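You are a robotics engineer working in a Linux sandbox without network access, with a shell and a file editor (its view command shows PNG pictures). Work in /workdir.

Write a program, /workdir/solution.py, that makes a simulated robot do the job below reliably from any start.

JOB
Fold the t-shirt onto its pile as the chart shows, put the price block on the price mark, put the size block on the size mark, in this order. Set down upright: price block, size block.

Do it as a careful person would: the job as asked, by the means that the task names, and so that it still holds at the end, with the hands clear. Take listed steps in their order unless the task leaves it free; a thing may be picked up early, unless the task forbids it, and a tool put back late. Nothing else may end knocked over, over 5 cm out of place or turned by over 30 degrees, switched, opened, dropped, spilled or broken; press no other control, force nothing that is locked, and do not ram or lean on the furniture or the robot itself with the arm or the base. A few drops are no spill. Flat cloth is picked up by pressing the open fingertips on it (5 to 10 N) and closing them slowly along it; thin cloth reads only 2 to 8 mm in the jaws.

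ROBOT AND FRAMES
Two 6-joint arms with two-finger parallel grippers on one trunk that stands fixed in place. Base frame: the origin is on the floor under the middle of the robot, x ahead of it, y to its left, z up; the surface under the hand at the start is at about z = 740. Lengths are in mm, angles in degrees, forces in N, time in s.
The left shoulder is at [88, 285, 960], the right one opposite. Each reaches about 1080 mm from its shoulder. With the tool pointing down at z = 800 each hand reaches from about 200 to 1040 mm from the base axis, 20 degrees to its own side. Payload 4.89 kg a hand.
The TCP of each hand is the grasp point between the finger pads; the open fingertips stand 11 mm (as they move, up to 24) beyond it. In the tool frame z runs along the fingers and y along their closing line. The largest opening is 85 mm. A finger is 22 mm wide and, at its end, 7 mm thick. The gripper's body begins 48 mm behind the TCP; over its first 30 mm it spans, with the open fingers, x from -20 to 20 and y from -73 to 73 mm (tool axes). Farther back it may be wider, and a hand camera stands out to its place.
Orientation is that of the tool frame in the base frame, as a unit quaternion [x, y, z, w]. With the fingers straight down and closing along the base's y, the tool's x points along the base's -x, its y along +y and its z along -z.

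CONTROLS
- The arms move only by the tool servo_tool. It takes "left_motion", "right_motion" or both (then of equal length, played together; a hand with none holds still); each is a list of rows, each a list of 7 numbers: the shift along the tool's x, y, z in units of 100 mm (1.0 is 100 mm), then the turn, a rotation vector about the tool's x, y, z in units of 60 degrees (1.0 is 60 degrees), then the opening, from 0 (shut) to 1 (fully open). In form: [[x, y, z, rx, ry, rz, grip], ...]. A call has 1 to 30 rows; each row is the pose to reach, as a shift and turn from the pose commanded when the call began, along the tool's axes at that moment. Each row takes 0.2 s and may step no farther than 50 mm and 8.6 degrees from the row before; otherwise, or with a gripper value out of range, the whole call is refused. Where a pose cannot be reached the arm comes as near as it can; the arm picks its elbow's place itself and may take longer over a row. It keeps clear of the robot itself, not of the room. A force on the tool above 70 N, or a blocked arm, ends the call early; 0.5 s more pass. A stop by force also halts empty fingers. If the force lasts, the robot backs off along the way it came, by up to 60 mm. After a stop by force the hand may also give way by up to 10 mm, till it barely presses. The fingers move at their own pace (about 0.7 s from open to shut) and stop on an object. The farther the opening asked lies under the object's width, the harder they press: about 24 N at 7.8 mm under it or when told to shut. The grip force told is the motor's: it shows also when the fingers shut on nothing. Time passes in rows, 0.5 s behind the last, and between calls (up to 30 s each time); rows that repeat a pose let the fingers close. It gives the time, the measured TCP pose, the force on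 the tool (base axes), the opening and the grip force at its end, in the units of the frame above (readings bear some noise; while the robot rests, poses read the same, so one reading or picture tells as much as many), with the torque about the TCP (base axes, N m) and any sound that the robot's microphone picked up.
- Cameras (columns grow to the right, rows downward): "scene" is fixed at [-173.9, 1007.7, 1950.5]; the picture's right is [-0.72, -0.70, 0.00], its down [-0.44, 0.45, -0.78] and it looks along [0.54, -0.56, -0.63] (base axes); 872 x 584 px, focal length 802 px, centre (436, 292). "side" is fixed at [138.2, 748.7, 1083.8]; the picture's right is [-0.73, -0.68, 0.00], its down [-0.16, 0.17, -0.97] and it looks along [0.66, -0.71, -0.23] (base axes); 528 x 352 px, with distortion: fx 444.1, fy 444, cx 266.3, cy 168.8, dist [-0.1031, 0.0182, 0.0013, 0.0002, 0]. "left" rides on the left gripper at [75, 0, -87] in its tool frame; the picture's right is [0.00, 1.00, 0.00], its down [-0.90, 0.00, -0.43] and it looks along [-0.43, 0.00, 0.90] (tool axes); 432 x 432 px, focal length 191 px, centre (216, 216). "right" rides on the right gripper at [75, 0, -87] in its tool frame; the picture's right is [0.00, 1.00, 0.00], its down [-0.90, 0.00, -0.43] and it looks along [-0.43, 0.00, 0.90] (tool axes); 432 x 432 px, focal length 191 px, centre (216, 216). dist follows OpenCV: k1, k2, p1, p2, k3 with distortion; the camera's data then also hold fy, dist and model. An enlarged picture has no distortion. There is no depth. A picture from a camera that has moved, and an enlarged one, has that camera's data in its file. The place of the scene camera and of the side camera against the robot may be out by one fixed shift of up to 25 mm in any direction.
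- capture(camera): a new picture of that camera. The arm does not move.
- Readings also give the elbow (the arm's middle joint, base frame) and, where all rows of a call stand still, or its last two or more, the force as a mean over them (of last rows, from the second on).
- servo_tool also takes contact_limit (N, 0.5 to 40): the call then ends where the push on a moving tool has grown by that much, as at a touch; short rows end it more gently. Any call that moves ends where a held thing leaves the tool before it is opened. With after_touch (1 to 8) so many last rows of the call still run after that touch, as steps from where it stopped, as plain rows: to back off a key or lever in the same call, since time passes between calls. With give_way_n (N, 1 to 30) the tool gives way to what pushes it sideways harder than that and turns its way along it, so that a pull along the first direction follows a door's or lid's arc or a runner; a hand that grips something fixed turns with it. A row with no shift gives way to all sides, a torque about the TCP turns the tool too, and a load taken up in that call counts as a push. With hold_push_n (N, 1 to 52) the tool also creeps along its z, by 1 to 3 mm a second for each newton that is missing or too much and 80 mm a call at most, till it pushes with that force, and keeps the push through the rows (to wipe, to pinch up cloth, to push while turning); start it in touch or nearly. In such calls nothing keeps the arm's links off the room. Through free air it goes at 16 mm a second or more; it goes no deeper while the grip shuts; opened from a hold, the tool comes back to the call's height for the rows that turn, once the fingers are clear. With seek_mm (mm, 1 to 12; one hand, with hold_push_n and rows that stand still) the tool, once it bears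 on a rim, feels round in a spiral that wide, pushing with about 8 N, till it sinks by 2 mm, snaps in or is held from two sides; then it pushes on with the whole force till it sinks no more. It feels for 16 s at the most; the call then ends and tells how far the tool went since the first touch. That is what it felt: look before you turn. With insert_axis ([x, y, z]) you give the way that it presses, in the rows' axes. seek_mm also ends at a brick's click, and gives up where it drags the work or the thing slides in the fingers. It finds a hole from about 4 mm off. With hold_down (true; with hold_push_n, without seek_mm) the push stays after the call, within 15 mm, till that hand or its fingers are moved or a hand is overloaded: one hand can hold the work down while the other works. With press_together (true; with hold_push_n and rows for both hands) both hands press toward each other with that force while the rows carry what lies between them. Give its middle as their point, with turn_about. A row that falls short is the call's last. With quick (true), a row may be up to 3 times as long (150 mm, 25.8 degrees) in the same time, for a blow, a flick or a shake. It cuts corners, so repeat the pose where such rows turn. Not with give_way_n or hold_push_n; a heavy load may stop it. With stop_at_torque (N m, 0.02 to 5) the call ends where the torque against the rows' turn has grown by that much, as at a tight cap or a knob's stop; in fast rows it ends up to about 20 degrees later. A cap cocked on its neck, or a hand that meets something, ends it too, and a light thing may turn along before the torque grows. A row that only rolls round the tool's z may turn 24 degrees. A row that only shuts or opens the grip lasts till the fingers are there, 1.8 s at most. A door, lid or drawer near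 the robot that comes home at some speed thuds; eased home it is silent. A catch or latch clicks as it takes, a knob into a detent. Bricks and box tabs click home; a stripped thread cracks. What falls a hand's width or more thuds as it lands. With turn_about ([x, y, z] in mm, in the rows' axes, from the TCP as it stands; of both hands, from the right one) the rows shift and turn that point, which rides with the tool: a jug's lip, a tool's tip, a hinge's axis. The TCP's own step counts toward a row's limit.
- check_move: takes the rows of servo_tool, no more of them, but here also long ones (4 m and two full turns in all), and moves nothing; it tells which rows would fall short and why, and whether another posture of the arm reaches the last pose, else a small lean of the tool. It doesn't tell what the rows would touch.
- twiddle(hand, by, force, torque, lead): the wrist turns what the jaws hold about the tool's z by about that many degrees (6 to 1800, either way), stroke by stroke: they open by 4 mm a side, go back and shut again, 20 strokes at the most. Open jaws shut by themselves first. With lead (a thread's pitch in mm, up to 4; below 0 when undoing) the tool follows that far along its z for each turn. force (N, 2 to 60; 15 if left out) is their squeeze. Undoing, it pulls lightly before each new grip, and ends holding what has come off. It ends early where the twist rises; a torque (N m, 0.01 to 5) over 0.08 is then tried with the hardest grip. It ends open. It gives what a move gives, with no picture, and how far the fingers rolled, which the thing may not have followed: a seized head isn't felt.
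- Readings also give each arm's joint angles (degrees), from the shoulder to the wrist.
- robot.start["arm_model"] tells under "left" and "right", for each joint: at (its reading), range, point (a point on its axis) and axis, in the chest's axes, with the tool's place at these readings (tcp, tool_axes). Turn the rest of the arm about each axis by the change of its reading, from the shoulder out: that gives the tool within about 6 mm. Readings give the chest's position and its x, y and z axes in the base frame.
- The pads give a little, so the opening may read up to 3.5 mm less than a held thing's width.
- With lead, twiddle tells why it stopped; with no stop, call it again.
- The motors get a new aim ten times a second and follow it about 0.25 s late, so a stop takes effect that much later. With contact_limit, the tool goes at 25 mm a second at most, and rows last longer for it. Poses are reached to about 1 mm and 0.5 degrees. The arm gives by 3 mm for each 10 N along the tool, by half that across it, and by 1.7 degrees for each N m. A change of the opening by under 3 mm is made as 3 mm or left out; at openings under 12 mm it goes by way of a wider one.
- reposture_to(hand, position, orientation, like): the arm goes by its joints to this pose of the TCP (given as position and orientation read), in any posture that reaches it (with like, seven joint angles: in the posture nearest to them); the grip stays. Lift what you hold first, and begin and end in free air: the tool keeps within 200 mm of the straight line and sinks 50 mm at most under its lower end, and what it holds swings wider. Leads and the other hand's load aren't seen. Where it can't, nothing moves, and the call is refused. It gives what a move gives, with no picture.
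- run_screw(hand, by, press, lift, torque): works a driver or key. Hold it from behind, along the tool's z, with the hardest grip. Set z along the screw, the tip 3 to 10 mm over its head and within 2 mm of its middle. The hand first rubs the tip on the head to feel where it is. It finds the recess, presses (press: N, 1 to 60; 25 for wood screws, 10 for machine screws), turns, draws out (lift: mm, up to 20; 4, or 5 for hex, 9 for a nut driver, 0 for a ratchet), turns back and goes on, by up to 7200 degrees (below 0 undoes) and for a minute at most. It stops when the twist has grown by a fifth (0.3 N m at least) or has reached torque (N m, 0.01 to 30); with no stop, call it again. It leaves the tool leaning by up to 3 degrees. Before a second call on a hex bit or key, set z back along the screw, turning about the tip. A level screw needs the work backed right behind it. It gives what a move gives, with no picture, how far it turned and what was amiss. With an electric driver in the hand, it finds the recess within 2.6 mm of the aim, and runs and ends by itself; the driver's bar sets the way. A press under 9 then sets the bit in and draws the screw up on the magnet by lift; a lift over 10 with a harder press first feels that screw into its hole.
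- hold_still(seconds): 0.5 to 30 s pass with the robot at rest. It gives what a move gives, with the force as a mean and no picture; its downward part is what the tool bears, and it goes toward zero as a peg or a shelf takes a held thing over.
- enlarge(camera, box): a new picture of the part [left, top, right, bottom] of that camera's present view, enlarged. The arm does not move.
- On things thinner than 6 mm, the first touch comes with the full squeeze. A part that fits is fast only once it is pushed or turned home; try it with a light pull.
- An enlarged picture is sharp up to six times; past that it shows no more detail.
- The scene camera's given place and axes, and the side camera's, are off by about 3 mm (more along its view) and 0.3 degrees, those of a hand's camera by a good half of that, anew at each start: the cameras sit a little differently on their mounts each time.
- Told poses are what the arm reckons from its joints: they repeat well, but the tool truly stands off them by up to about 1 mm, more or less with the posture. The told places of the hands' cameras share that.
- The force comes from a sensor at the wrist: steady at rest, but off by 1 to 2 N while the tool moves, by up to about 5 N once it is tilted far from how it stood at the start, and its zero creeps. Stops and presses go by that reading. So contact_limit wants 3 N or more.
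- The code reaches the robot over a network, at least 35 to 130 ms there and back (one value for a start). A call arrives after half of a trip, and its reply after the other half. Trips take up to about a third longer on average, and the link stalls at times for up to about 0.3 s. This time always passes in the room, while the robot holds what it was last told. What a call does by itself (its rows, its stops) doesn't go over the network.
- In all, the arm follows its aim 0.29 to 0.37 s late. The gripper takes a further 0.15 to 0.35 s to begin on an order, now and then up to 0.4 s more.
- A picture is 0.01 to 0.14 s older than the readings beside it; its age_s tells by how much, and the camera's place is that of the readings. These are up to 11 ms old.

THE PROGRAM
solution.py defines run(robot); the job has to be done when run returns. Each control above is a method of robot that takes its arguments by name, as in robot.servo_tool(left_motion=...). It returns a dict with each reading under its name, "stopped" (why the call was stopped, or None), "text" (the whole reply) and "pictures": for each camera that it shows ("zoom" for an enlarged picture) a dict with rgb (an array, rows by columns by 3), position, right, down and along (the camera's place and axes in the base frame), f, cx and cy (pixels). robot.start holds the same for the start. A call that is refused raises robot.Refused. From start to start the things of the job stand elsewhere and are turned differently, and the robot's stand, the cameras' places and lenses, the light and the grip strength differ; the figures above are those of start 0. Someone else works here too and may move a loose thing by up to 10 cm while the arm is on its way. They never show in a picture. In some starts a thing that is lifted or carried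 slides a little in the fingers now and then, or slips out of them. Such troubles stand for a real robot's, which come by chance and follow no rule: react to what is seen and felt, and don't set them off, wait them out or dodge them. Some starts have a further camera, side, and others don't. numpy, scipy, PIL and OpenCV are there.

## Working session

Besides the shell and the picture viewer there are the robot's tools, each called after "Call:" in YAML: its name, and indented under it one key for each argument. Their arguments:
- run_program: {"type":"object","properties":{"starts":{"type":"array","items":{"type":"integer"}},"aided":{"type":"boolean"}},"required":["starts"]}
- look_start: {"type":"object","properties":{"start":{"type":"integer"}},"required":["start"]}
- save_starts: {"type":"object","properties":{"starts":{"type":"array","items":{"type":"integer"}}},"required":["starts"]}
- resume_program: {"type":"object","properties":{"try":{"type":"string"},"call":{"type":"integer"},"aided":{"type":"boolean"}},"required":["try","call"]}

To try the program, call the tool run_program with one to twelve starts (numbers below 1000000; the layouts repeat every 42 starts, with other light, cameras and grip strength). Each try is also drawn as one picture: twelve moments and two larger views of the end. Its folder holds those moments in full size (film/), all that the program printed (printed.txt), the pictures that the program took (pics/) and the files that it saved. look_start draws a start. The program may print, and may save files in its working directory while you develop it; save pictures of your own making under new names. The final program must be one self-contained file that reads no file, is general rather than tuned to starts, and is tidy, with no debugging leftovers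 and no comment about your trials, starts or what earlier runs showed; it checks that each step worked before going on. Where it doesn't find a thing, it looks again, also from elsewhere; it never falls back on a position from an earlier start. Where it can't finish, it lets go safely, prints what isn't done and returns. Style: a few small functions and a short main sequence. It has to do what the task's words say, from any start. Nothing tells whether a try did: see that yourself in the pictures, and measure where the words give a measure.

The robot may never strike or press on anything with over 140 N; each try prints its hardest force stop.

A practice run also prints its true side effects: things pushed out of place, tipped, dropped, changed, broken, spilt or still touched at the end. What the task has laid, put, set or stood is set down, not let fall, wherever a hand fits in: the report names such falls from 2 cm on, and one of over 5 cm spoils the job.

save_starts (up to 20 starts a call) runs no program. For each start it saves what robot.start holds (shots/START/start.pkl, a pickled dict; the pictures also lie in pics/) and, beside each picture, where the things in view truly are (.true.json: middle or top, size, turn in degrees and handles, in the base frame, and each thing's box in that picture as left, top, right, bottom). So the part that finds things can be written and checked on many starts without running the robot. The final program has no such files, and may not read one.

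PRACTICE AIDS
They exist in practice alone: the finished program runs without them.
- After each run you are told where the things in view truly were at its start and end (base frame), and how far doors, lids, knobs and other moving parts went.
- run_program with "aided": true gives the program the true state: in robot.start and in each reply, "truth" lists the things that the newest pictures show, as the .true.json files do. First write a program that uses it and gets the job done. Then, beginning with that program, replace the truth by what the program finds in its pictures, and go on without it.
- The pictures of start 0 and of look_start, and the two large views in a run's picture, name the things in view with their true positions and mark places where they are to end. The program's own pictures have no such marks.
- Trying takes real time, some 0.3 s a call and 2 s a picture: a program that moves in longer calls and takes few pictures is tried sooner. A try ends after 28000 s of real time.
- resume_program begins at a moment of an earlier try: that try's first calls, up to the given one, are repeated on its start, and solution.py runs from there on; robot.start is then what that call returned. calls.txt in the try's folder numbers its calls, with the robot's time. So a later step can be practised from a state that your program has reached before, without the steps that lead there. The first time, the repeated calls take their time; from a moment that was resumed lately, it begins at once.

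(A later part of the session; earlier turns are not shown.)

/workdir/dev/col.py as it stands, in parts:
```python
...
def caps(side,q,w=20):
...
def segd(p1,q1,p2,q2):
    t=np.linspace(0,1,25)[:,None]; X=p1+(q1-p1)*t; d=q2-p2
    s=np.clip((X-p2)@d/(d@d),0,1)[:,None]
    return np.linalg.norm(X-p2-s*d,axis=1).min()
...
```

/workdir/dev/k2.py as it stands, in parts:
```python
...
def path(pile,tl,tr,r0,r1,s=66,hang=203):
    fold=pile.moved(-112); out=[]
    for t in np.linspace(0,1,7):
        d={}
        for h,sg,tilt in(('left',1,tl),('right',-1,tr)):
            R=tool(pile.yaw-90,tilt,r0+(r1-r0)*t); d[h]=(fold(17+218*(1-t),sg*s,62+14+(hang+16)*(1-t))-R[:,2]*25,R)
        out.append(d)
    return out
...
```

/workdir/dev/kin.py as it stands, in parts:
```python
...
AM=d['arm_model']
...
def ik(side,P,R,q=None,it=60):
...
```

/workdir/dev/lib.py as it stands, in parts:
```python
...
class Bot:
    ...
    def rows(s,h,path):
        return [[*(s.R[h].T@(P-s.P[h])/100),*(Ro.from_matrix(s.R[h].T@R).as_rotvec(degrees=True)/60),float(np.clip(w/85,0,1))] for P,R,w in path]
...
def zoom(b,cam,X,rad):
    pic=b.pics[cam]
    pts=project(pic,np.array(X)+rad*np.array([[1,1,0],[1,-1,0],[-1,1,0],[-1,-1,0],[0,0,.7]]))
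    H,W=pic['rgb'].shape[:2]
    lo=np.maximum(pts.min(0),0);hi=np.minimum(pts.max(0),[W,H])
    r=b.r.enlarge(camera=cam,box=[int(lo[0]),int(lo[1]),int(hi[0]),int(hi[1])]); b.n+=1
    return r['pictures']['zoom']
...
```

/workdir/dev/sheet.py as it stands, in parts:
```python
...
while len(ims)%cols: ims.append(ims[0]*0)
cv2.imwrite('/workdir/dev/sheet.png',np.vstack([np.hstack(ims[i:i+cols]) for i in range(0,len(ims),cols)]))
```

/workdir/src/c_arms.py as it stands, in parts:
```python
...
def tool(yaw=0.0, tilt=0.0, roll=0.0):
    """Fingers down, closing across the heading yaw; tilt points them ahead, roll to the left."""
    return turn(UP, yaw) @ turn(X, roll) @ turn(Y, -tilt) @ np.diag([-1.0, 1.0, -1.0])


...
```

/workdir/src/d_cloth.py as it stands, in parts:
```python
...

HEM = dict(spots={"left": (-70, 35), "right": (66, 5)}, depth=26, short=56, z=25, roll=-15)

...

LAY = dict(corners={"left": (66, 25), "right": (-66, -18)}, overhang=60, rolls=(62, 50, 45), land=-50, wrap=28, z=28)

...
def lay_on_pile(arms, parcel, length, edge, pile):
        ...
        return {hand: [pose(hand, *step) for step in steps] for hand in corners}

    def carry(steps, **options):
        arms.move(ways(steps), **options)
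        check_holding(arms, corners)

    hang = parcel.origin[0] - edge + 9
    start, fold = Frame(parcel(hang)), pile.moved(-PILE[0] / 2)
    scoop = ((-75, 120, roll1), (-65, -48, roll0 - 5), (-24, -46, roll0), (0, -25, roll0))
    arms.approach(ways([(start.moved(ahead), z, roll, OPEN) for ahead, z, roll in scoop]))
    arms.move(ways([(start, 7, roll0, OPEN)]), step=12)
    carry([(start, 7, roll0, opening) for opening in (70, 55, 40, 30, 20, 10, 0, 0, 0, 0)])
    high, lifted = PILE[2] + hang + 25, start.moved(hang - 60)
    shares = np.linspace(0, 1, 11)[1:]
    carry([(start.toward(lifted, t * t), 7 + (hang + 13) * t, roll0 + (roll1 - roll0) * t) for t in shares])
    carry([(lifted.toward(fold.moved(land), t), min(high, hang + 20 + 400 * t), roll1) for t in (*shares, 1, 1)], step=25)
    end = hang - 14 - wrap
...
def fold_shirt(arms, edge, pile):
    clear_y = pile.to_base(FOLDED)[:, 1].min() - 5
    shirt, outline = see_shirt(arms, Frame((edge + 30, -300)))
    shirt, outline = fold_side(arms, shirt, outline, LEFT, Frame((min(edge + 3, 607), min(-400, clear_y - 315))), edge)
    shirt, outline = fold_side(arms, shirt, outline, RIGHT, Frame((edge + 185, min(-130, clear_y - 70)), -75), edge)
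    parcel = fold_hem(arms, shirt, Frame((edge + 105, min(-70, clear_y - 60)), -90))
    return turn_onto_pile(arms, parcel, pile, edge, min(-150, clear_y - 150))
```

Call:
run_program:
  starts: [3,4,6,10,19,25]
  aided: true

```text
start 3: the program ran to its end; ended at 220 s after 123 calls; force stops 0; side effects: none; picture: runs/031_start3/film.png
truly, at the start (base frame, mm): orange t-shirt middle [835.0, -262.0, 742.0], its own corners (two of the hem, then the upper outer ends) [[608.0, -434.0, 742.0], [600.0, -101.0, 742.0], [944.0, -7.0, 743.0], [956.0, -512.0, 743.0]], the middle of its top edge [1038.0, -257.0, 742.0], 100% lying open; price block middle [794.0, 312.0, 757.0], turned 150.0 degrees; price mark top [647.0, 190.0, 740.0], turned -90.0 degrees; size block middle [657.0, 362.0, 757.0], turned 30.0 degrees; size mark top [647.0, 95.0, 740.0], turned -90.0 degrees; folded orange t-shirt middle [827.0, 129.0, 792.0], turned -86.0 degrees; folded orange t-shirt middle [840.0, 131.0, 771.0], turned -85.0 degrees; folded orange t-shirt middle [834.0, 134.0, 750.0], turned -88.0 degrees
truly, at the end (base frame, mm): orange t-shirt middle [822.0, 124.0, 815.0], its own corners (two of the hem, then the upper outer ends) [[913.0, 159.0, 813.0], [928.0, 84.0, 809.0], [843.0, 172.0, 816.0], [855.0, 71.0, 811.0]], the middle of its top edge [935.0, 138.0, 804.0], 27% lying open; price block middle [649.0, 189.0, 757.0], turned 90.0 degrees; price mark top [647.0, 190.0, 740.0], turned -90.0 degrees; size block middle [650.0, 93.0, 757.0], turned 90.0 degrees; size mark top [647.0, 95.0, 740.0], turned -90.0 degrees; folded orange t-shirt middle [827.0, 129.0, 792.0], turned -86.0 degrees; folded orange t-shirt middle [840.0,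 131.0, 771.0], turned -85.0 degrees; folded orange t-shirt middle [834.0, 134.0, 750.0], turned -88.0 degrees

start 4: the program ran to its end; ended at 220 s after 124 calls; force stops 0; side effects: none; picture: runs/031_start4/film.png
truly, at the start (base frame, mm): orange t-shirt middle [897.0, -301.0, 742.0], its own corners (two of the hem, then the upper outer ends) [[667.0, -471.0, 742.0], [663.0, -138.0, 742.0], [1009.0, -48.0, 743.0], [1014.0, -552.0, 742.0]], the middle of its top edge [1100.0, -299.0, 742.0], 100% lying open; price block middle [694.0, 253.0, 757.0], turned 39.0 degrees; price mark top [697.0, 190.0, 740.0], turned -90.0 degrees; size block middle [800.0, 339.0, 757.0], turned -26.0 degrees; size mark top [697.0, 95.0, 740.0], turned -90.0 degrees; folded orange t-shirt middle [880.0, 131.0, 792.0], turned -86.0 degrees; folded orange t-shirt middle [892.0, 134.0, 771.0], turned -85.0 degrees; folded orange t-shirt middle [886.0, 137.0, 750.0], turned -88.0 degrees
truly, at the end (base frame, mm): orange t-shirt middle [865.0, 137.0, 812.0], its own corners (two of the hem, then the upper outer ends) [[966.0, 180.0, 812.0], [965.0, 91.0, 812.0], [878.0, 191.0, 816.0], [889.0, 87.0, 812.0]], the middle of its top edge [978.0, 139.0, 805.0], 28% lying open; price block middle [699.0, 193.0, 757.0], turned 90.0 degrees; price mark top [697.0, 190.0, 740.0], turned -90.0 degrees; size block middle [699.0, 96.0, 757.0], turned -90.0 degrees; size mark top [697.0, 95.0, 740.0], turned -90.0 degrees; folded orange t-shirt middle [880.0, 131.0, 792.0], turned -86.0 degrees; folded orange t-shirt middle [892.0, 134.0, 771.0], turned -85.0 degrees; folded orange t-shirt middle [886.0, 137.0, 750.0], turned -88.0 degrees

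start 6: the program ran to its end; ended at 226 s after 125 calls; force stops 0; side effects: none; picture: runs/031_start6/film.png
truly, at the start (base frame, mm): orange t-shirt middle [840.0, -281.0, 742.0], its own corners (two of the hem, then the upper outer ends) [[616.0, -458.0, 742.0], [601.0, -125.0, 742.0], [943.0, -24.0, 743.0], [966.0, -528.0, 743.0]], the middle of its top edge [1043.0, -272.0, 742.0], 100% lying open; price block middle [666.0, 284.0, 757.0], turned -170.0 degrees; price mark top [647.0, 190.0, 740.0], turned -90.0 degrees; size block middle [775.0, 318.0, 757.0], turned 53.0 degrees; size mark top [647.0, 95.0, 740.0], turned -90.0 degrees; folded orange t-shirt middle [860.0, 139.0, 792.0], turned -80.0 degrees; folded orange t-shirt middle [872.0, 144.0, 771.0], turned -79.0 degrees
truly, at the end (base frame, mm): orange t-shirt middle [846.0, 143.0, 814.0], its own corners (two of the hem, then the upper outer ends) [[941.0, 202.0, 819.0], [955.0, 100.0, 811.0], [848.0, 186.0, 817.0], [879.0, 100.0, 808.0]], the middle of its top edge [957.0, 157.0, 804.0], 28% lying open; price block middle [649.0, 191.0, 757.0], turned -90.0 degrees; price mark top [647.0, 190.0, 740.0], turned -90.0 degrees; size block middle [650.0, 95.0, 757.0], turned 90.0 degrees; size mark top [647.0, 95.0, 740.0], turned -90.0 degrees; folded orange t-shirt middle [860.0, 139.0, 792.0], turned -80.0 degrees; folded orange t-shirt middle [872.0, 144.0, 771.0], turned -79.0 degrees; folded orange t-shirt middle [865.0, 149.0, 750.0], turned -82.0 degrees

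start 10: the program ran to its end; ended at 223 s after 128 calls; force stops 0; side effects: none; picture: runs/031_start10/film.png
truly, at the start (base frame, mm): orange t-shirt middle [841.0, -305.0, 742.0], its own corners (two of the hem, then the upper outer ends) [[622.0, -488.0, 742.0], [598.0, -156.0, 742.0], [937.0, -45.0, 743.0], [974.0, -548.0, 743.0]], the middle of its top edge [1043.0, -290.0, 742.0], 100% lying open; price block middle [643.0, 336.0, 757.0], turned 76.0 degrees; price mark top [647.0, 190.0, 740.0], turned -90.0 degrees; size block middle [837.0, 351.0, 757.0], turned 108.0 degrees; size mark top [647.0, 95.0, 740.0], turned -90.0 degrees; folded orange t-shirt middle [761.0, 161.0, 792.0], turned -93.0 degrees; folded orange t-shirt middle [772.0, 157.0, 771.0], turned -92.0 degrees; folded orange t-shirt middle [765.0, 160.0, 750.0], turned -95.0 degrees
truly, at the end (base frame, mm): orange t-shirt middle [758.0, 165.0, 813.0], its own corners (two of the hem, then the upper outer ends) [[865.0, 212.0, 810.0], [855.0, 94.0, 814.0], [775.0, 221.0, 818.0], [776.0, 114.0, 807.0]], the middle of its top edge [869.0, 152.0, 804.0], 29% lying open; price block middle [635.0, 190.0, 757.0], turned 88.0 degrees; price mark top [647.0, 190.0, 740.0], turned -90.0 degrees; size block middle [632.0, 94.0, 757.0], turned 87.0 degrees; size mark top [647.0, 95.0, 740.0], turned -90.0 degrees; folded orange t-shirt middle [765.0, 160.0, 792.0], turned -92.0 degrees; folded orange t-shirt middle [773.0, 157.0, 771.0], turned -92.0 degrees; folded orange t-shirt middle [767.0, 160.0, 750.0], turned -95.0 degrees

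start 19: the program ran to its end; ended at 220 s after 123 calls; force stops 0; side effects: none; picture: runs/031_start19/film.png
truly, at the start (base frame, mm): orange t-shirt middle [900.0, -289.0, 742.0], its own corners (two of the hem, then the upper outer ends) [[660.0, -442.0, 742.0], [678.0, -110.0, 742.0], [1028.0, -43.0, 743.0], [1001.0, -547.0, 743.0]], the middle of its top edge [1102.0, -300.0, 742.0], 100% lying open; price block middle [778.0, 309.0, 757.0], turned 155.0 degrees; price mark top [697.0, 190.0, 740.0], turned -90.0 degrees; size block middle [945.0, 307.0, 757.0], turned 119.0 degrees; size mark top [697.0, 95.0, 740.0], turned -90.0 degrees; folded orange t-shirt middle [805.0, 109.0, 792.0], turned -90.0 degrees; folded orange t-shirt middle [818.0, 108.0, 771.0], turned -89.0 degrees
truly, at the end (base frame, mm): orange t-shirt middle [792.0, 107.0, 813.0], its own corners (two of the hem, then the upper outer ends) [[886.0, 168.0, 813.0], [903.0, 71.0, 811.0], [797.0, 156.0, 815.0], [832.0, 60.0, 812.0]], the middle of its top edge [905.0, 109.0, 804.0], 29% lying open; price block middle [677.0, 191.0, 757.0], turned -90.0 degrees; price mark top [697.0, 190.0, 740.0], turned -90.0 degrees; size block middle [678.0, 97.0, 757.0], turned 90.0 degrees; size mark top [697.0, 95.0, 740.0], turned -90.0 degrees; folded orange t-shirt middle [809.0, 109.0, 792.0], turned -90.0 degrees; folded orange t-shirt middle [820.0, 108.0, 771.0], turned -89.0 degrees; folded orange t-shirt middle [811.0, 112.0, 750.0], turned -91.0 degrees

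start 25: the program ran to its end; ended at 224 s after 123 calls; force stops 0; side effects: none; picture: runs/031_start25/film.png
truly, at the start (base frame, mm): orange t-shirt middle [837.0, -364.0, 742.0], its own corners (two of the hem, then the upper outer ends) [[618.0, -547.0, 742.0], [594.0, -215.0, 742.0], [933.0, -104.0, 743.0], [970.0, -607.0, 743.0]], the middle of its top edge [1039.0, -349.0, 742.0], 100% lying open; price block middle [643.0, 263.0, 757.0], turned -48.0 degrees; price mark top [647.0, 90.0, 740.0], turned -90.0 degrees; size block middle [732.0, 178.0, 757.0], turned 91.0 degrees; size mark top [647.0, -5.0, 740.0], turned -90.0 degrees; folded orange t-shirt middle [796.0, 1.0, 792.0], turned -87.0 degrees; folded orange t-shirt middle [809.0, 3.0, 771.0], turned -86.0 degrees; folded orange t-shirt middle [802.0, 6.0, 750.0], turned -88.0 degrees
truly, at the end (base frame, mm): orange t-shirt middle [660.0, -244.0, 752.0], its own corners (two of the hem, then the upper outer ends) [[574.0, -200.0, 751.0], [559.0, -300.0, 754.0], [639.0, -197.0, 751.0], [623.0, -279.0, 756.0]], the middle of its top edge [554.0, -250.0, 710.0], 27% lying open; price block middle [643.0, 263.0, 757.0], turned -48.0 degrees; price mark top [647.0, 90.0, 740.0], turned -90.0 degrees; size block middle [732.0, 178.0, 757.0], turned 91.0 degrees; size mark top [647.0, -5.0, 740.0], turned -90.0 degrees; folded orange t-shirt middle [798.0, 3.0, 792.0], turned -87.0 degrees; folded orange t-shirt middle [809.0, 3.0, 771.0], turned -86.0 degrees; folded orange t-shirt middle [803.0, 6.0, 750.0], turned -88.0 degrees
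Not done: t-shirt, price block, size block (the folded shirt could not be picked up)
```

```bash
cd /workdir/dev; python3 scan.py '../runs/031*/scan*'; sed -n '/turn_hem_over/,$p' ../runs/031_start25/log.txt | tail -42 | cut -c1-190 | head -30
```

```text
031/10_096_pile z pct 5,25,50,75,95,99.5: [11. 18. 22. 24. 30. 32.]
031/19_095_pile z pct 5,25,50,75,95,99.5: [10. 17. 20. 24. 29. 38.]
031/3_095_pile z pct 5,25,50,75,95,99.5: [10. 18. 22. 24. 34. 35.]
031/4_096_pile z pct 5,25,50,75,95,99.5: [12. 18. 20. 24. 28. 32.]
031/6_097_pile z pct 5,25,50,75,95,99.5: [10. 17. 20. 24. 30. 35.]
[95] enlarge right
[96] make_way<look t=174 | r [ 599 -520 1001] e[-0.6 -0.1  0.9] F[0.2 0.2 0.2] w85.2 f0.0 
[97] make_way<look t=176 | l [ 754   44 1072] e[-1.2 -0.4  1.5] F[ 0.1 -0.2 -0.4] w85.2 f0.1 
   truth 787.0 [[574, -200, 751], [559, -300, 754], [639, -197, 751], [623, -279, 756]] [554.0, -250.0, 710.0]
[98] capture left
  > find_pile F(797,2,3.7)
[99] approach<lay_on_pile t=181 | l [ 526 -176  734] e[-61.1  -0.5 -23.2] F[-1.8  0.1 -1.5] w85.2 f0.1 | r [ 524 -316  772] e[-62.7  -0.5  14.1] F[ 0.8  2.5 -1.5] w85.2 f0.0 
[100] let_go<recovering t=182 | l [ 526 -176  794] e[-0.3 -0.1 -0.2] F[-1.7  0.2 -1.5] w85.2 f0.0 | r [ 524 -316  831] e[-0.5  0.1 -0.9] F[ 0.5  2.6 -2.1] w85.2 f0.0 
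[101] make_way<look t=186 | l [ 559  168 1002] e[-1.3 -1.7  1.7] F[ 0.3 -0.1 -0.1] w85.2 f0.2 
[102] make_way<look t=189 | r [ 638 -244 1070] e[-1.5  0.9  0.5] F[-0.4  0.1 -0.4] w85.2 f0.1 
   truth 787.0 [[574, -200, 751], [559, -300, 754], [639, -197, 751], [623, -279, 756]] [554.0, -250.0, 710.0]
[103] capture right
  > find_band (F(764,-241,-178.1) 224.6 185.1)
[104] enlarge right
[105] make_way<look t=191 | r [ 600 -520  998] e[-0.2  0.2 -1.5] F[-0.4  0.2  0.8] w85.2 f0.1 
[106] make_way<look t=193 | l [ 755   43 1069] e[-0.1 -1.  -1. ] F[ 0.2 -0.3  0. ] w85.2 f0.0 
   truth 787.0 [[574, -200, 751], [559, -300, 754], [639, -197, 751], [623, -279, 756]] [554.0, -250.0, 710.0]
[107] capture left
  > find_pile F(797,2,3.7)
[108] approach<lay_on_pile t=197 | l [ 526 -175  732] e[-61.    0.7 -25.4] F[-2.2 -0.1 -1.1] w85.2 f0.1 | r [ 525 -316  769] e[-61.7  -0.1  11.2] F[ 0.8  2.5 -1.2] w85.2 f0.0 
[109] let_go<recovering t=199 | l [ 525 -175  792] e[-0.8  0.2  0.7] F[-1.9 -0.5 -2.4] w85.2 f0.0 | r [ 525 -316  829] e[-0.4 -0.2  0.1] F[ 0.6  2.8 -1.5] w85.2 f0.0 
[110] make_way<look t=203 | l [560 171 999] e[-0.1  1.2 -0.9] F[ 0.4 -0.5  0.3] w85.2 f0.1 
[111] make_way<look t=206 | r [ 639 -245 1070] e[-0.7  0.2  0.4] F[-0.5 -0.2 -0.4] w85.2 f0.1 
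   truth 787.0 [[574, -200, 751], [559, -300, 754], [639, -197, 751], [623, -279, 756]] [554.0, -250.0, 710.0]
[112] capture right
  > find_band (F(764,-241,-178.2) 224.6 185.1)
[113] enlarge right
[114] make_way<look t=208 | r [ 600 -520 1000] e[-0.4 -0.5 -0.1] F[-0.3  0.2  0.4] w85.2 f0.0 
[115] make_way<look t=210 | l [ 755   44 1068] e[ 0.5 -0.  -1.9] F[0.5 0.4 0. ] w85.2 f0.0 
   truth 787.0 [[574, -200, 751], [559, -300, 754], [639, -197, 751], [623, -279, 756]] [554.0, -250.0, 710.0]
```

View /workdir/dev/t.png

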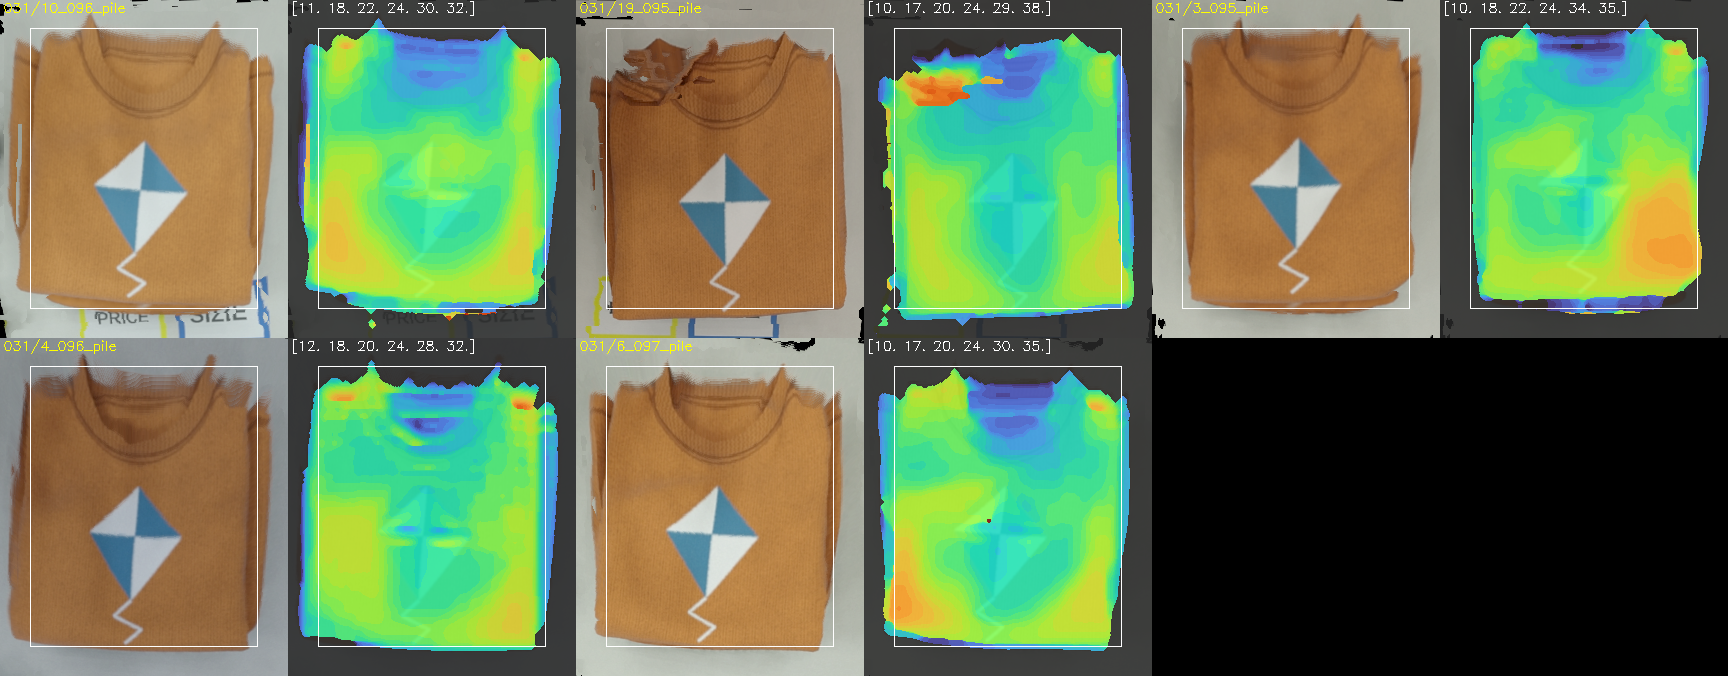

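```bash
cd /workdir; cat > dev/sheet2.py <<'E'
import sys,glob,cv2,numpy as np,os
# one row a run: sheet2.py 'runs/031*' '[indices]' [size]
S=int(sys.argv[3]) if len(sys.argv)>3 else 290; rows=[]
for d in sorted(glob.glob(sys.argv[1])):
    fs=sorted(glob.glob(d+'/pics/*zoom.png')); row=[]
    for i in eval(sys.argv[2]):
        c=np.zeros((S,S,3),np.uint8)
        if -len(fs)<=i<len(fs):
            im=cv2.imread(fs[i]); k=S/max(im.shape[:2]); im=cv2.resize(im,None,fx=k,fy=k,interpolation=cv2.INTER_AREA)[:S,:S]
            c[:im.shape[0],:im.shape[1]]=(255*(im/255.)**.8).astype(np.uint8); cv2.putText(c,d.split('start')[-1]+' '+os.path.basename(fs[i])[:3],(4,16),0,.55,(0,255,255),2)
        row.append(c)
    rows.append(np.hstack(row))
cv2.imwrite('/workdir/dev/sheet.png',np.vstack(rows))
E
python3 dev/sheet2.py 'runs/031_start[1346]*' '[-9,-8,-7,-6,-5,-4]' 300; for s in 3 4 6 10 19 25; do echo $s $(grep -E "collar_end|find_band|lay_on_pile.*w[0-9]\.[0-9] " runs/031_start$s/log.txt | sed 's/.*carry.* w\([0-9.]*\) .* w\([0-9.]*\) .*/w\1,\2/; s/> find_band//' | uniq | head -11); done
```

```text
3 (F(764,-130,-73.9) 438.4 175.8) (F(696,-72,-90.7) 437.1 176.0) > collar_end 291.8 (F(689,-122,-88.1) 243.9 178.1) (F(688,-126,-88.2) 235.7 174.9) (F(766,-142,-179.0) 222.8 176.6) w7.0,6.7 w6.7,6.3 (F(723,114,5.3) 222.9 184.3)
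4 (F(813,-135,-74.3) 438.8 183.2) (F(746,-75,-90.9) 436.6 184.0) > collar_end 291.6 (F(747,-127,-90.7) 238.3 194.9) (F(746,-131,-90.7) 232.0 191.8) (F(808,-145,-178.9) 216.2 191.2) w8.3,7.2 w7.9,6.8 (F(770,114,9.5) 226.5 144.2)
6 (F(768,-137,-74.3) 439.9 187.2) (F(695,-74,-90.8) 437.4 187.8) > collar_end 294.3 (F(706,-130,-93.5) 239.8 191.4) (F(704,-134,-93.7) 233.1 188.2) (F(758,-153,-179.1) 216.2 188.3) w7.5,6.4 w7.5,5.2 (F(752,108,16.8) 229.0 142.8)
10 (F(760,-136,-73.7) 439.4 184.6) (F(694,-74,-91.0) 438.4 186.0) > collar_end 295.3 (F(701,-127,-91.3) 240.1 197.5) (F(700,-131,-91.8) 233.8 194.4) (F(760,-148,-179.8) 218.1 195.9) w8.0,6.7 w7.7,6.4 (F(656,154,2.8) 225.5 147.1)
19 (F(821,-136,-75.0) 432.4 181.6) (F(748,-72,-91.0) 432.1 184.0) > collar_end 290.0 (F(745,-127,-89.7) 232.9 192.4) (F(744,-130,-90.2) 228.0 189.2) (F(805,-147,-179.3) 211.9 191.0) w7.1,7.6 w6.9,7.1 (F(694,83,15.0) 218.0 139.1)
25 (F(762,-170,-75.2) 440.2 185.8) (F(696,-156,-90.6) 440.5 186.9) > collar_end 215.4 (F(694,-121,-88.6) 250.8 189.0) (F(692,-131,-88.5) 236.5 186.3) (F(763,-241,-178.2) 224.1 185.3) (F(764,-241,-178.1) 224.3 185.3) (F(764,-241,-178.3) 224.3 185.5) (F(764,-241,-178.1) 224.6 185.1) (F(764,-241,-178.2) 224.6 185.1) (F(763,-241,-178.3) 224.5 185.5)
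```

View /workdir/dev/sheet.png

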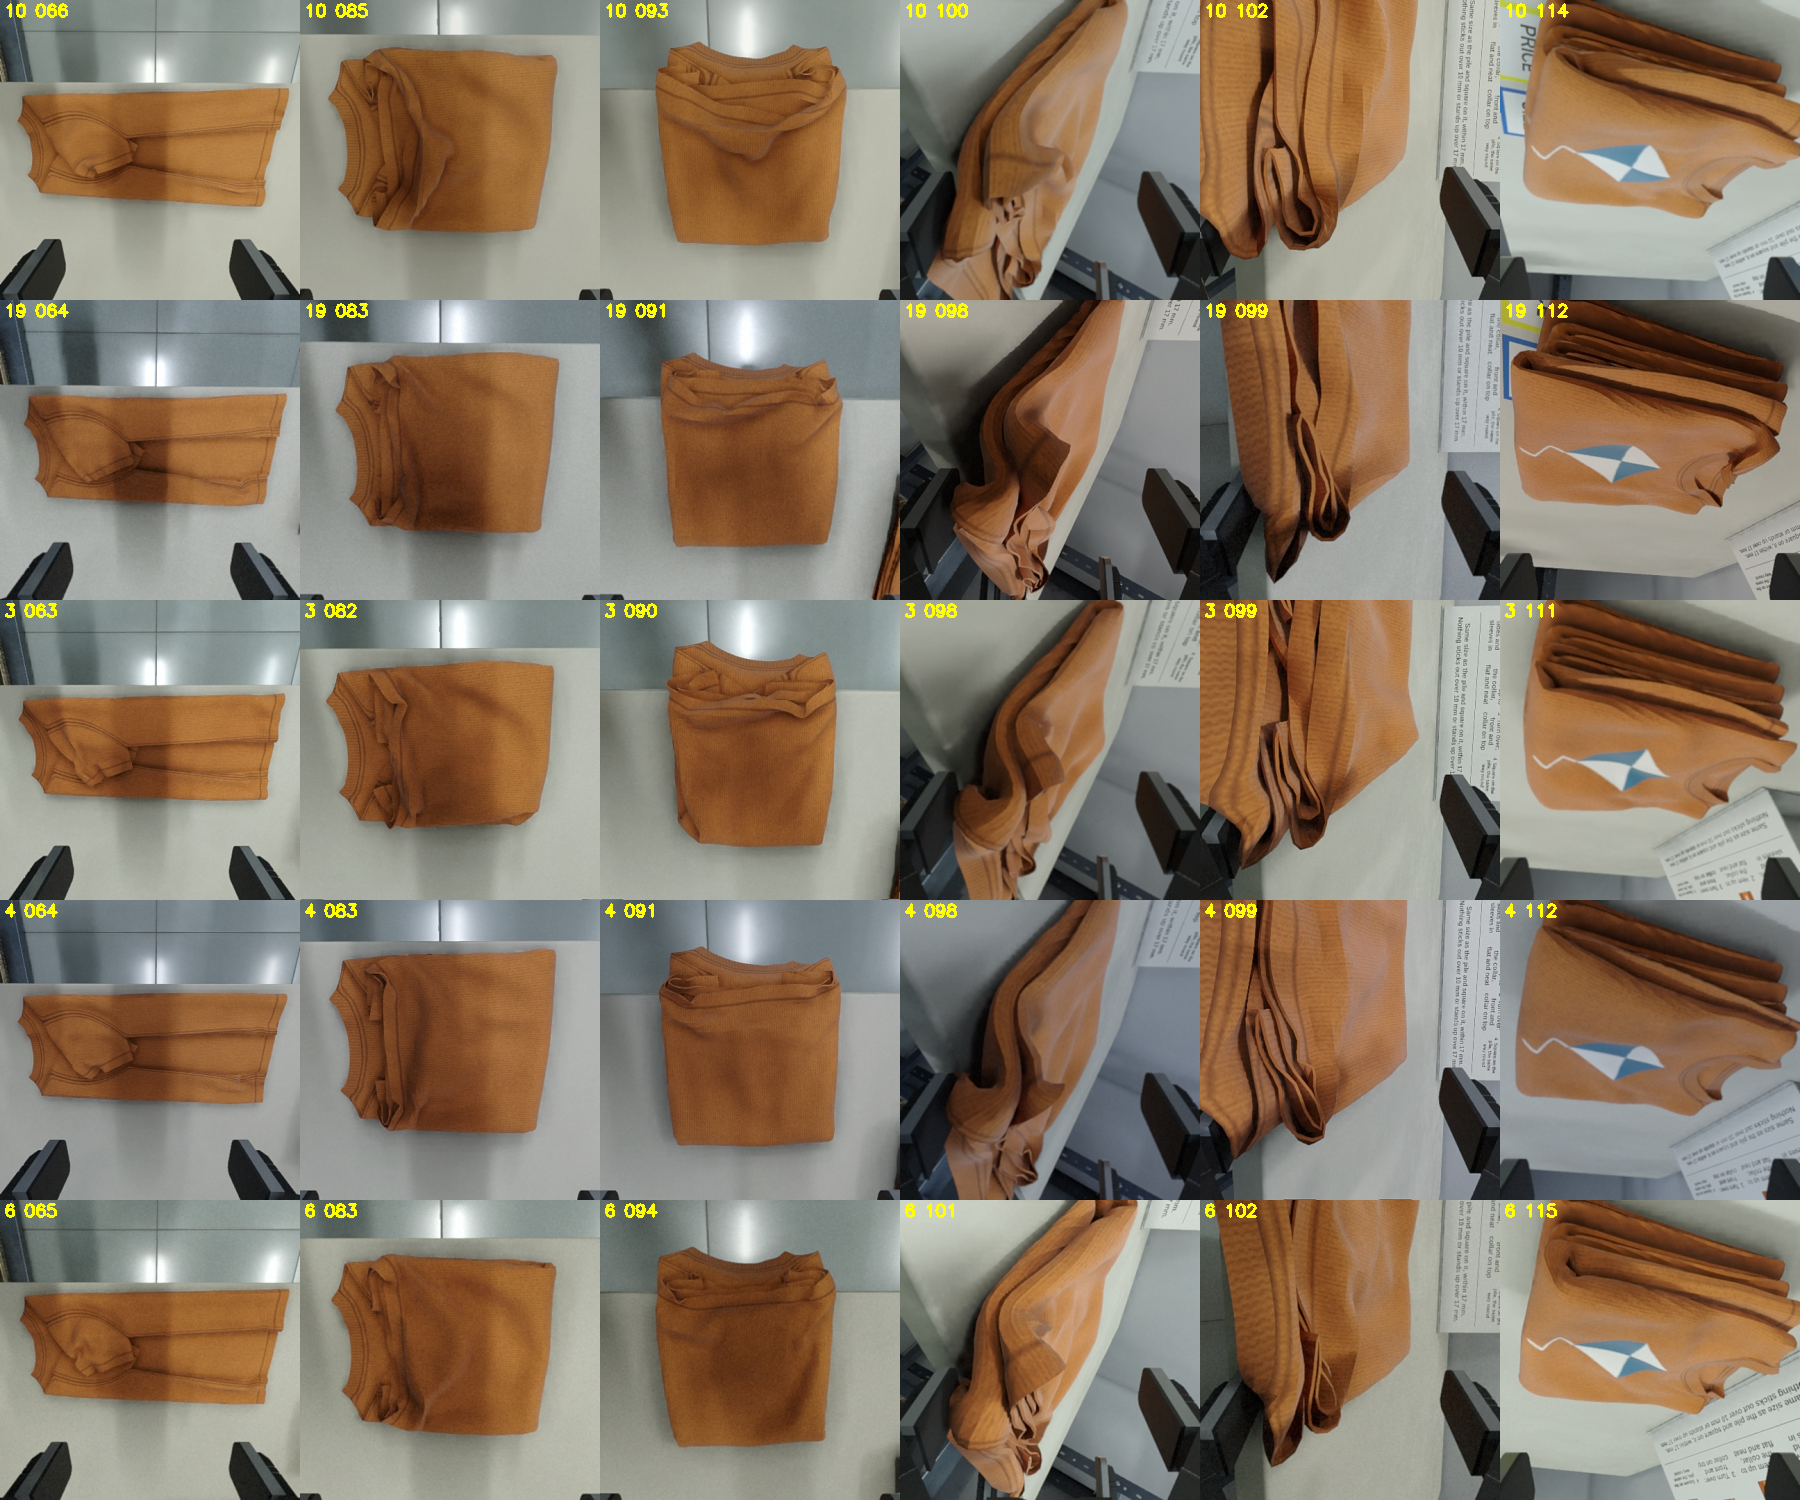

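```bash
cd /workdir; grep reach runs/031*/log.txt; cat dev/kin.py | head -60; grep -n "lay_on_pile\|fell\|short" runs/031_start25/calls.txt | head; sed -n '97,101p' runs/031_start25/calls.txt | cut -c1-600
```

```text
runs/031_start10/log.txt:  reach [103, 89, 165, 258]
runs/031_start10/log.txt:  reach [99, 85, 101, 96]
runs/031_start19/log.txt:  reach [100, 89, 165, 257]
runs/031_start19/log.txt:  reach [90, 86, 100, 98]
runs/031_start25/log.txt:  reach [98, 87, 165, 257]
runs/031_start25/log.txt:  reach [98, 82, 97, 106]
runs/031_start3/log.txt:  reach [100, 88, 165, 256]
runs/031_start3/log.txt:  reach [93, 85, 91, 91]
runs/031_start4/log.txt:  reach [93, 88, 165, 257]
runs/031_start4/log.txt:  reach [96, 85, 96, 98]
runs/031_start6/log.txt:  reach [101, 93, 165, 257]
runs/031_start6/log.txt:  reach [105, 91, 93, 95]
import pickle, numpy as np
from scipy.spatial.transform import Rotation as Ro
d=pickle.load(open('/workdir/shots/0/start.pkl','rb'))
AM=d['arm_model']
J=[0,1,3,4,5,6]
def fk(side,q,full=False):
    m=AM[side]; R=np.eye(3); t=np.zeros(3); pts=[];axs=[]
    for j,a in zip(J,q):
        p=np.array(m['point'][j]); ax=np.array(m['axis'][j]); ax=ax/np.linalg.norm(ax)
        pts.append(R@p+t+[0,0,960]); axs.append(R@ax)
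        r=Ro.from_rotvec(ax*np.radians(a-m['at'][j])).as_matrix()
        t=R@(p-r@p)+t; R=R@r
    P=R@np.array(m['tcp'])+t+[0,0,960]; Rt=R@np.array(m['tool_axes']).T
    return (P,Rt,np.array(pts),np.array(axs)) if full else (P,Rt)
def ik(side,P,R,q=None,it=60):
    m=AM[side]
    q=np.array([m['at'][j] for j in J]) if q is None else np.array(q,float)
    lo=np.array([m['range'][j][0] for j in J]);hi=np.array([m['range'][j][1] for j in J])
    for _ in range(it):
        p,r,pts,axs=fk(side,q,True)
        e=np.r_[P-p,200*Ro.from_matrix(R@r.T).as_rotvec()]
        if np.linalg.norm(e)<0.3: break
        Jm=np.vstack([np.cross(axs,p-pts).T,200*axs.T])
        dq=np.degrees(np.linalg.solve(Jm.T@Jm+100*np.eye(6),Jm.T@e))
        dq*=min(1,15/np.abs(dq).max())
        q=np.clip(q+dq,lo,hi)
    return q,np.linalg.norm(e)
def ori(yaw=0,tilt=0,tdir=0):
    R0=np.diag([-1.,1,-1])
    a=np.radians(tdir)
    return Ro.from_rotvec(np.radians(tilt)*np.array([np.sin(a),-np.cos(a),0])).as_matrix()@Ro.from_euler('z',yaw,degrees=True).as_matrix()@R0
if __name__=='__main__':
    for side,by in(('left',420),('right',-420)):
        for tilt in (0,15,30,45,60,75,90):
            out=[]
            for y in (200,100,0,-100,-200,-300,-400,-500,-600):
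                lo,hi=300,1300
                for _ in range(9):
                    x=(lo+hi)/2
                    td=np.degrees(np.arctan2(y-by,x-60))
                    q,e=ik(side,np.array([x,y,755.]),ori(td,tilt,td))
                    if e<1: lo=x
                    else: hi=x
                out.append(int(lo))
            print(side,tilt,out)
97 176.1 s servo_tool
98 176.1 s capture
99 180.6 s servo_tool
100 182.3 s servo_tool
101 185.8 s servo_tool
```

```bash
cd /workdir/dev; cat > k6.py <<'E'
from kin import *; from col import caps,segd,clear
g={}; exec(''.join(open(f'/workdir/src/{f}.py').read() for f in('a_head','b_vision','c_arms')),g); tool=g['tool']; fl=g['finger_length']
print({s:[AM[s]['range'][j] for j in J] for s in AM})
def P(x,y,z,tilt,roll,o=85):
    R=tool(-90,tilt,roll); return np.array([x,y,740+z])+R@[0,o/2,-fl(o)],R
for y in(-145,-200,-241):
  for x,z,roll in((503,120,50),(513,-48,57),(554,-46,62),(578,-25,62)):
    o=[]
    for side,dy,tilt in(('left',66,25),('right',-66,-18)):
        p,R=P(x,y+dy,z,tilt,roll); q,e=ik(side,p,R); C=caps(side,q)
        sc=min((round(segd(C[a][0],C[a][1],C[b][0],C[b][1])-C[a][2]-C[b][2]),a,b) for a in('upper','fore') for b in('w2','w3','grip','cam'))
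        o.append((q.round().astype(int).tolist(),round(e),sc))
    print(y,x,z,roll,*o)
E
python3 k6.py
```

```text
{'left': [[-170.0, 170.0], [-95.0, 112.0], [2.0, 164.0], [-66.0, 273.0], [-170.0, 170.0], [-175.0, 175.0]], 'right': [[-170.0, 170.0], [-95.0, 112.0], [2.0, 164.0], [-66.0, 273.0], [-170.0, 170.0], [-175.0, 175.0]]}
-145 503 120 50 ([37, 34, 119, 208, 95, -67], 0, (43, 'fore', 'w2')) ([-1, 21, 149, 220, 71, 90], 0, (43, 'fore', 'w2'))
-145 513 -48 57 ([38, 63, 112, 235, 98, -70], 0, (43, 'fore', 'w2')) ([-1, 67, 139, 263, 71, 90], 0, (37, 'fore', 'w3'))
-145 554 -46 62 ([36, 65, 107, 237, 97, -74], 0, (43, 'fore', 'w2')) ([-1, 68, 133, 263, 71, 90], 0, (37, 'fore', 'w3'))
-145 578 -25 62 ([34, 63, 106, 233, 96, -75], 0, (43, 'fore', 'w2')) ([-1, 62, 132, 257, 71, 90], 0, (37, 'fore', 'w3'))
-200 503 120 50 ([42, 38, 112, 203, 99, -64], 0, (43, 'fore', 'w2')) ([-12, 19, 153, 218, 63, 81], 0, (43, 'fore', 'w2'))
-200 513 -48 57 ([43, 63, 105, 228, 102, -68], 0, (43, 'fore', 'w2')) ([-13, 69, 142, 265, 62, 82], 0, (34, 'fore', 'w3'))
-200 554 -46 62 ([41, 66, 100, 230, 102, -72], 0, (43, 'fore', 'w2')) ([-11, 69, 136, 265, 62, 84], 0, (34, 'fore', 'w3'))
-200 578 -25 62 ([39, 64, 98, 227, 100, -72], 0, (43, 'fore', 'w2')) ([-11, 63, 135, 258, 63, 84], 0, (34, 'fore', 'w3'))
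-241 503 120 50 ([45, 40, 106, 199, 101, -62], 0, (43, 'fore', 'w2')) ([-21, 17, 155, 214, 57, 74], 0, (43, 'fore', 'w2'))
-241 513 -48 57 ([46, 65, 99, 223, 105, -66], 0, (43, 'fore', 'w2')) ([-22, 70, 144, 265, 54, 76], 0, (32, 'fore', 'w3'))
-241 554 -46 62 ([44, 68, 94, 225, 105, -70], 0, (43, 'fore', 'w2')) ([-20, 70, 138, 264, 55, 79], 0, (32, 'fore', 'w3'))
-241 578 -25 62 ([42, 66, 92, 222, 103, -71], 0, (43, 'fore', 'w2')) ([-18, 64, 137, 258, 56, 80], 0, (32, 'fore', 'w3'))
```

```bash
cd /workdir/dev; cat > k6.py <<'E'
from kin import *; from col import caps,segd
g={}; exec(''.join(open(f'/workdir/src/{f}.py').read() for f in('a_head','b_vision','c_arms')),g); tool=g['tool']; fl=g['finger_length']
def P(x,y,z,tilt,roll,o=85):
    R=tool(-90,tilt,roll); return np.array([x,y,740+z])+R@[0,o/2,-fl(o)],R
def selfc(C): return min(round(segd(C[a][0],C[a][1],C[b][0],C[b][1])-C[a][2]-C[b][2],1) for a in('fore',) for b in('w3','grip','cam'))
for z,r in((772,55.5),(769,55.5)):
    q,e=ik('right',np.array([524.,-316,z]),tool(-90,-18,r)); print(q.round(),selfc(caps('right',q)))
for y in(-145,-205,-241):
 for tl,tr,rl,rr in((25,-18,62,62),(25,-18,62,55),(30,-8,62,60),(30,-8,62,55),(35,0,62,60),(35,0,62,55),(35,-8,62,55)):
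  out=[]
  for x,z,dr in((523,-38,-5),(560,-36,0),(578,-20,0)):
    Cs=[]
    for side,dy,tilt,roll in(('left',70,tl,rl),('right',-70,tr,rr)):
        p,R=P(x,y+dy,z,tilt,roll+dr); q,e=ik(side,p,R); Cs.append(caps(side,q,85))
    m=min((round(segd(a[0],a[1],b[0],b[1])-a[2]-b[2]),ka,kb) for ka,a in Cs[0].items() for kb,b in Cs[1].items() if 'fing' not in(ka,kb))
    out.append((round(q[3]),selfc(Cs[1]),m))
  print(y,tl,tr,rl,rr,out[:2])
E
python3 k6.py
```

```text
[-23.  61. 149. 258.  54.  74.] 31.4
[-23.  62. 149. 259.  54.  74.] 31.4
-145 25 -18 62 62 [(260, np.float64(36.6), (80, 'w3', 'cam')), (261, np.float64(36.7), (79, 'w3', 'cam'))]
-145 25 -18 62 55 [(248, np.float64(38.3), (79, 'w3', 'cam')), (250, np.float64(37.8), (79, 'w3', 'cam'))]
-145 30 -8 62 60 [(254, np.float64(42.7), (65, 'w3', 'cam')), (256, np.float64(42.5), (65, 'w3', 'cam'))]
-145 30 -8 62 55 [(245, np.float64(44.4), (65, 'w3', 'cam')), (248, np.float64(43.7), (65, 'w3', 'cam'))]
-145 35 0 62 60 [(249, np.float64(47.6), (56, 'w3', 'cam')), (252, np.float64(46.8), (56, 'w3', 'cam'))]
-145 35 0 62 55 [(241, np.float64(50.4), (56, 'w3', 'cam')), (244, np.float64(49.3), (56, 'w3', 'cam'))]
-145 35 -8 62 55 [(245, np.float64(44.4), (73, 'w3', 'cam')), (248, np.float64(43.7), (73, 'w3', 'cam'))]
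-205 25 -18 62 62 [(262, np.float64(33.4), (79, 'w3', 'cam')), (263, np.float64(33.5), (79, 'w3', 'cam'))]
-205 25 -18 62 55 [(249, np.float64(35.4), (79, 'w3', 'cam')), (251, np.float64(35.0), (79, 'w3', 'cam'))]
-205 30 -8 62 60 [(259, np.float64(39.0), (65, 'w3', 'cam')), (260, np.float64(39.1), (65, 'w3', 'cam'))]
-205 30 -8 62 55 [(250, np.float64(40.2), (65, 'w3', 'cam')), (252, np.float64(39.8), (65, 'w3', 'cam'))]
-205 35 0 62 60 [(257, np.float64(43.9), (56, 'w3', 'cam')), (258, np.float64(43.8), (56, 'w3', 'cam'))]
-205 35 0 62 55 [(247, np.float64(45.3), (56, 'w3', 'cam')), (250, np.float64(44.8), (56, 'w3', 'cam'))]
-205 35 -8 62 55 [(250, np.float64(40.2), (73, 'w3', 'cam')), (252, np.float64(39.8), (73, 'w3', 'cam'))]
-241 25 -18 62 62 [(261, np.float64(31.5), (79, 'w3', 'cam')), (262, np.float64(31.6), (79, 'w3', 'cam'))]
-241 25 -18 62 55 [(248, np.float64(34.5), (79, 'w3', 'cam')), (250, np.float64(33.8), (79, 'w3', 'cam'))]
-241 30 -8 62 60 [(261, np.float64(36.9), (65, 'w3', 'cam')), (262, np.float64(37.1), (65, 'w3', 'cam'))]
-241 30 -8 62 55 [(251, np.float64(38.1), (65, 'w3', 'cam')), (253, np.float64(37.8), (65, 'w3', 'cam'))]
-241 35 0 62 60 [(260, np.float64(41.7), (56, 'w3', 'cam')), (261, np.float64(41.8), (56, 'w3', 'cam'))]
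-241 35 0 62 55 [(250, np.float64(42.7), (56, 'w3', 'cam')), (252, np.float64(42.4), (56, 'w3', 'cam'))]
-241 35 -8 62 55 [(251, np.float64(38.1), (73, 'w3', 'cam')), (253, np.float64(37.8), (73, 'w3', 'cam'))]
```

```bash
cd /workdir; python3 - <<'E'
p='src/d_cloth.py'; s=open(p).read()
s=s.replace('corners={"left": (66, 25), "right": (-66, -18)}, overhang=60, rolls=(62, 50, 45)','corners={"left": (70, 28), "right": (-70, -10)}, overhang=50, rolls=(61, 50, 45)')
s=s.replace("((-75, 120, roll1), (-65, -48, roll0 - 5), (-24, -46, roll0), (0, -25, roll0))","((-65, 120, roll1), (-55, -40, roll0 - 5), (-20, -38, roll0), (0, -20, roll0))")
s=s.replace('short=56','short=43')
s=s.replace("min(-150, clear_y - 150)","min(-150, clear_y - 145)")
open(p,'w').write(s)
E
sed -n 22,60p dev/fake.py
```

```text
        s.n+=1; M={h:m for h,m in(('left',left_motion),('right',right_motion)) if m is not None}
        P0={h:s.P[h].copy() for h in M};R0={h:s.R[h].copy() for h in M}; n=len(list(M.values())[0]); assert n<=30
        worst=(999,); short={}; stop=None; k=3 if kw.get('quick') else 1
        for h,m in M.items():
            pr=np.zeros(7)
            for i,r in enumerate(np.array(m)):
                if np.linalg.norm(r[:3]-pr[:3])>.5*k or np.degrees((Ro.from_rotvec(r[3:6]*60,degrees=True)*Ro.from_rotvec(pr[3:6]*60,degrees=True).inv()).magnitude())>(8.6*k if np.abs(r[3:5]-pr[3:5]).max()>1e-3 else 24): raise Refused(f'call {s.n} {h} row {i} too long')
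                pr=r
        for i in range(n):
            for h,m in M.items():
                r=np.array(m[i]); s.P[h]=P0[h]+R0[h]@r[:3]*100; s.R[h]=R0[h]@Ro.from_rotvec(r[3:6]*60,degrees=True).as_matrix(); s.w[h]=r[6]*85
                s.F[h]=[0,0,0]
                if kw.get('hold_push_n') or (kw.get('contact_limit') and s.low(h)<742):
                    s.P[h]+=s.R[h][:,2]*(s.low(h)-742)/max(.3,-s.R[h][2,2]); s.F[h]=[0,0,7]
                    if kw.get('contact_limit'): stop='the force on the tool changed'
                s.q[h],e=ik(h,s.P[h],s.R[h],s.q[h],it=25)
                if e>2: short[h]=max(short.get(h,0),round(e))
                for nm,(a,b,rad) in caps(h,s.q[h],s.w[h]).items():
                    if nm!='fing' and any(p[2]-rad<745 and p[0]>600-rad for p in(a,b)): short[h+' '+nm]='low'
            worst=min(worst,clear(s.q['left'],s.q['right'],s.w['left'],s.w['right'])+(i,)); s.t+=.2
            if stop: break
        s.t+=.5
        if short or worst[0]<48: s.notes.append(f'call {s.n}: short {short} clear {worst} q {s.q["left"].round()} {s.q["right"].round()}')
        return s.reply(stop)
    def capture(s,camera):
        s.n+=1; r=s.reply(); r['pictures']={camera:s.start['pictures'][camera]}; return r
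    def enlarge(s,camera,box):
        s.n+=1; r=s.reply(); r['pictures']={'zoom':s.start['pictures'][camera]}; return r
    def hold_still(s,seconds): s.n+=1; s.t+=seconds; return s.reply()
if __name__=='__main__':
    g=runpy.run_path('/workdir/solution.py')
    for n in [a for a in sys.argv[1:] if a!='-v']:
        f=Fake(int(n)); o=io.StringIO()
        try:
            with contextlib.redirect_stdout(o): g['run'](f)
        finally:
            if '-v' in sys.argv: print(o.getvalue())
            print('start',n,'time',round(f.t),'calls',f.n); print('\n'.join(f.notes))
```

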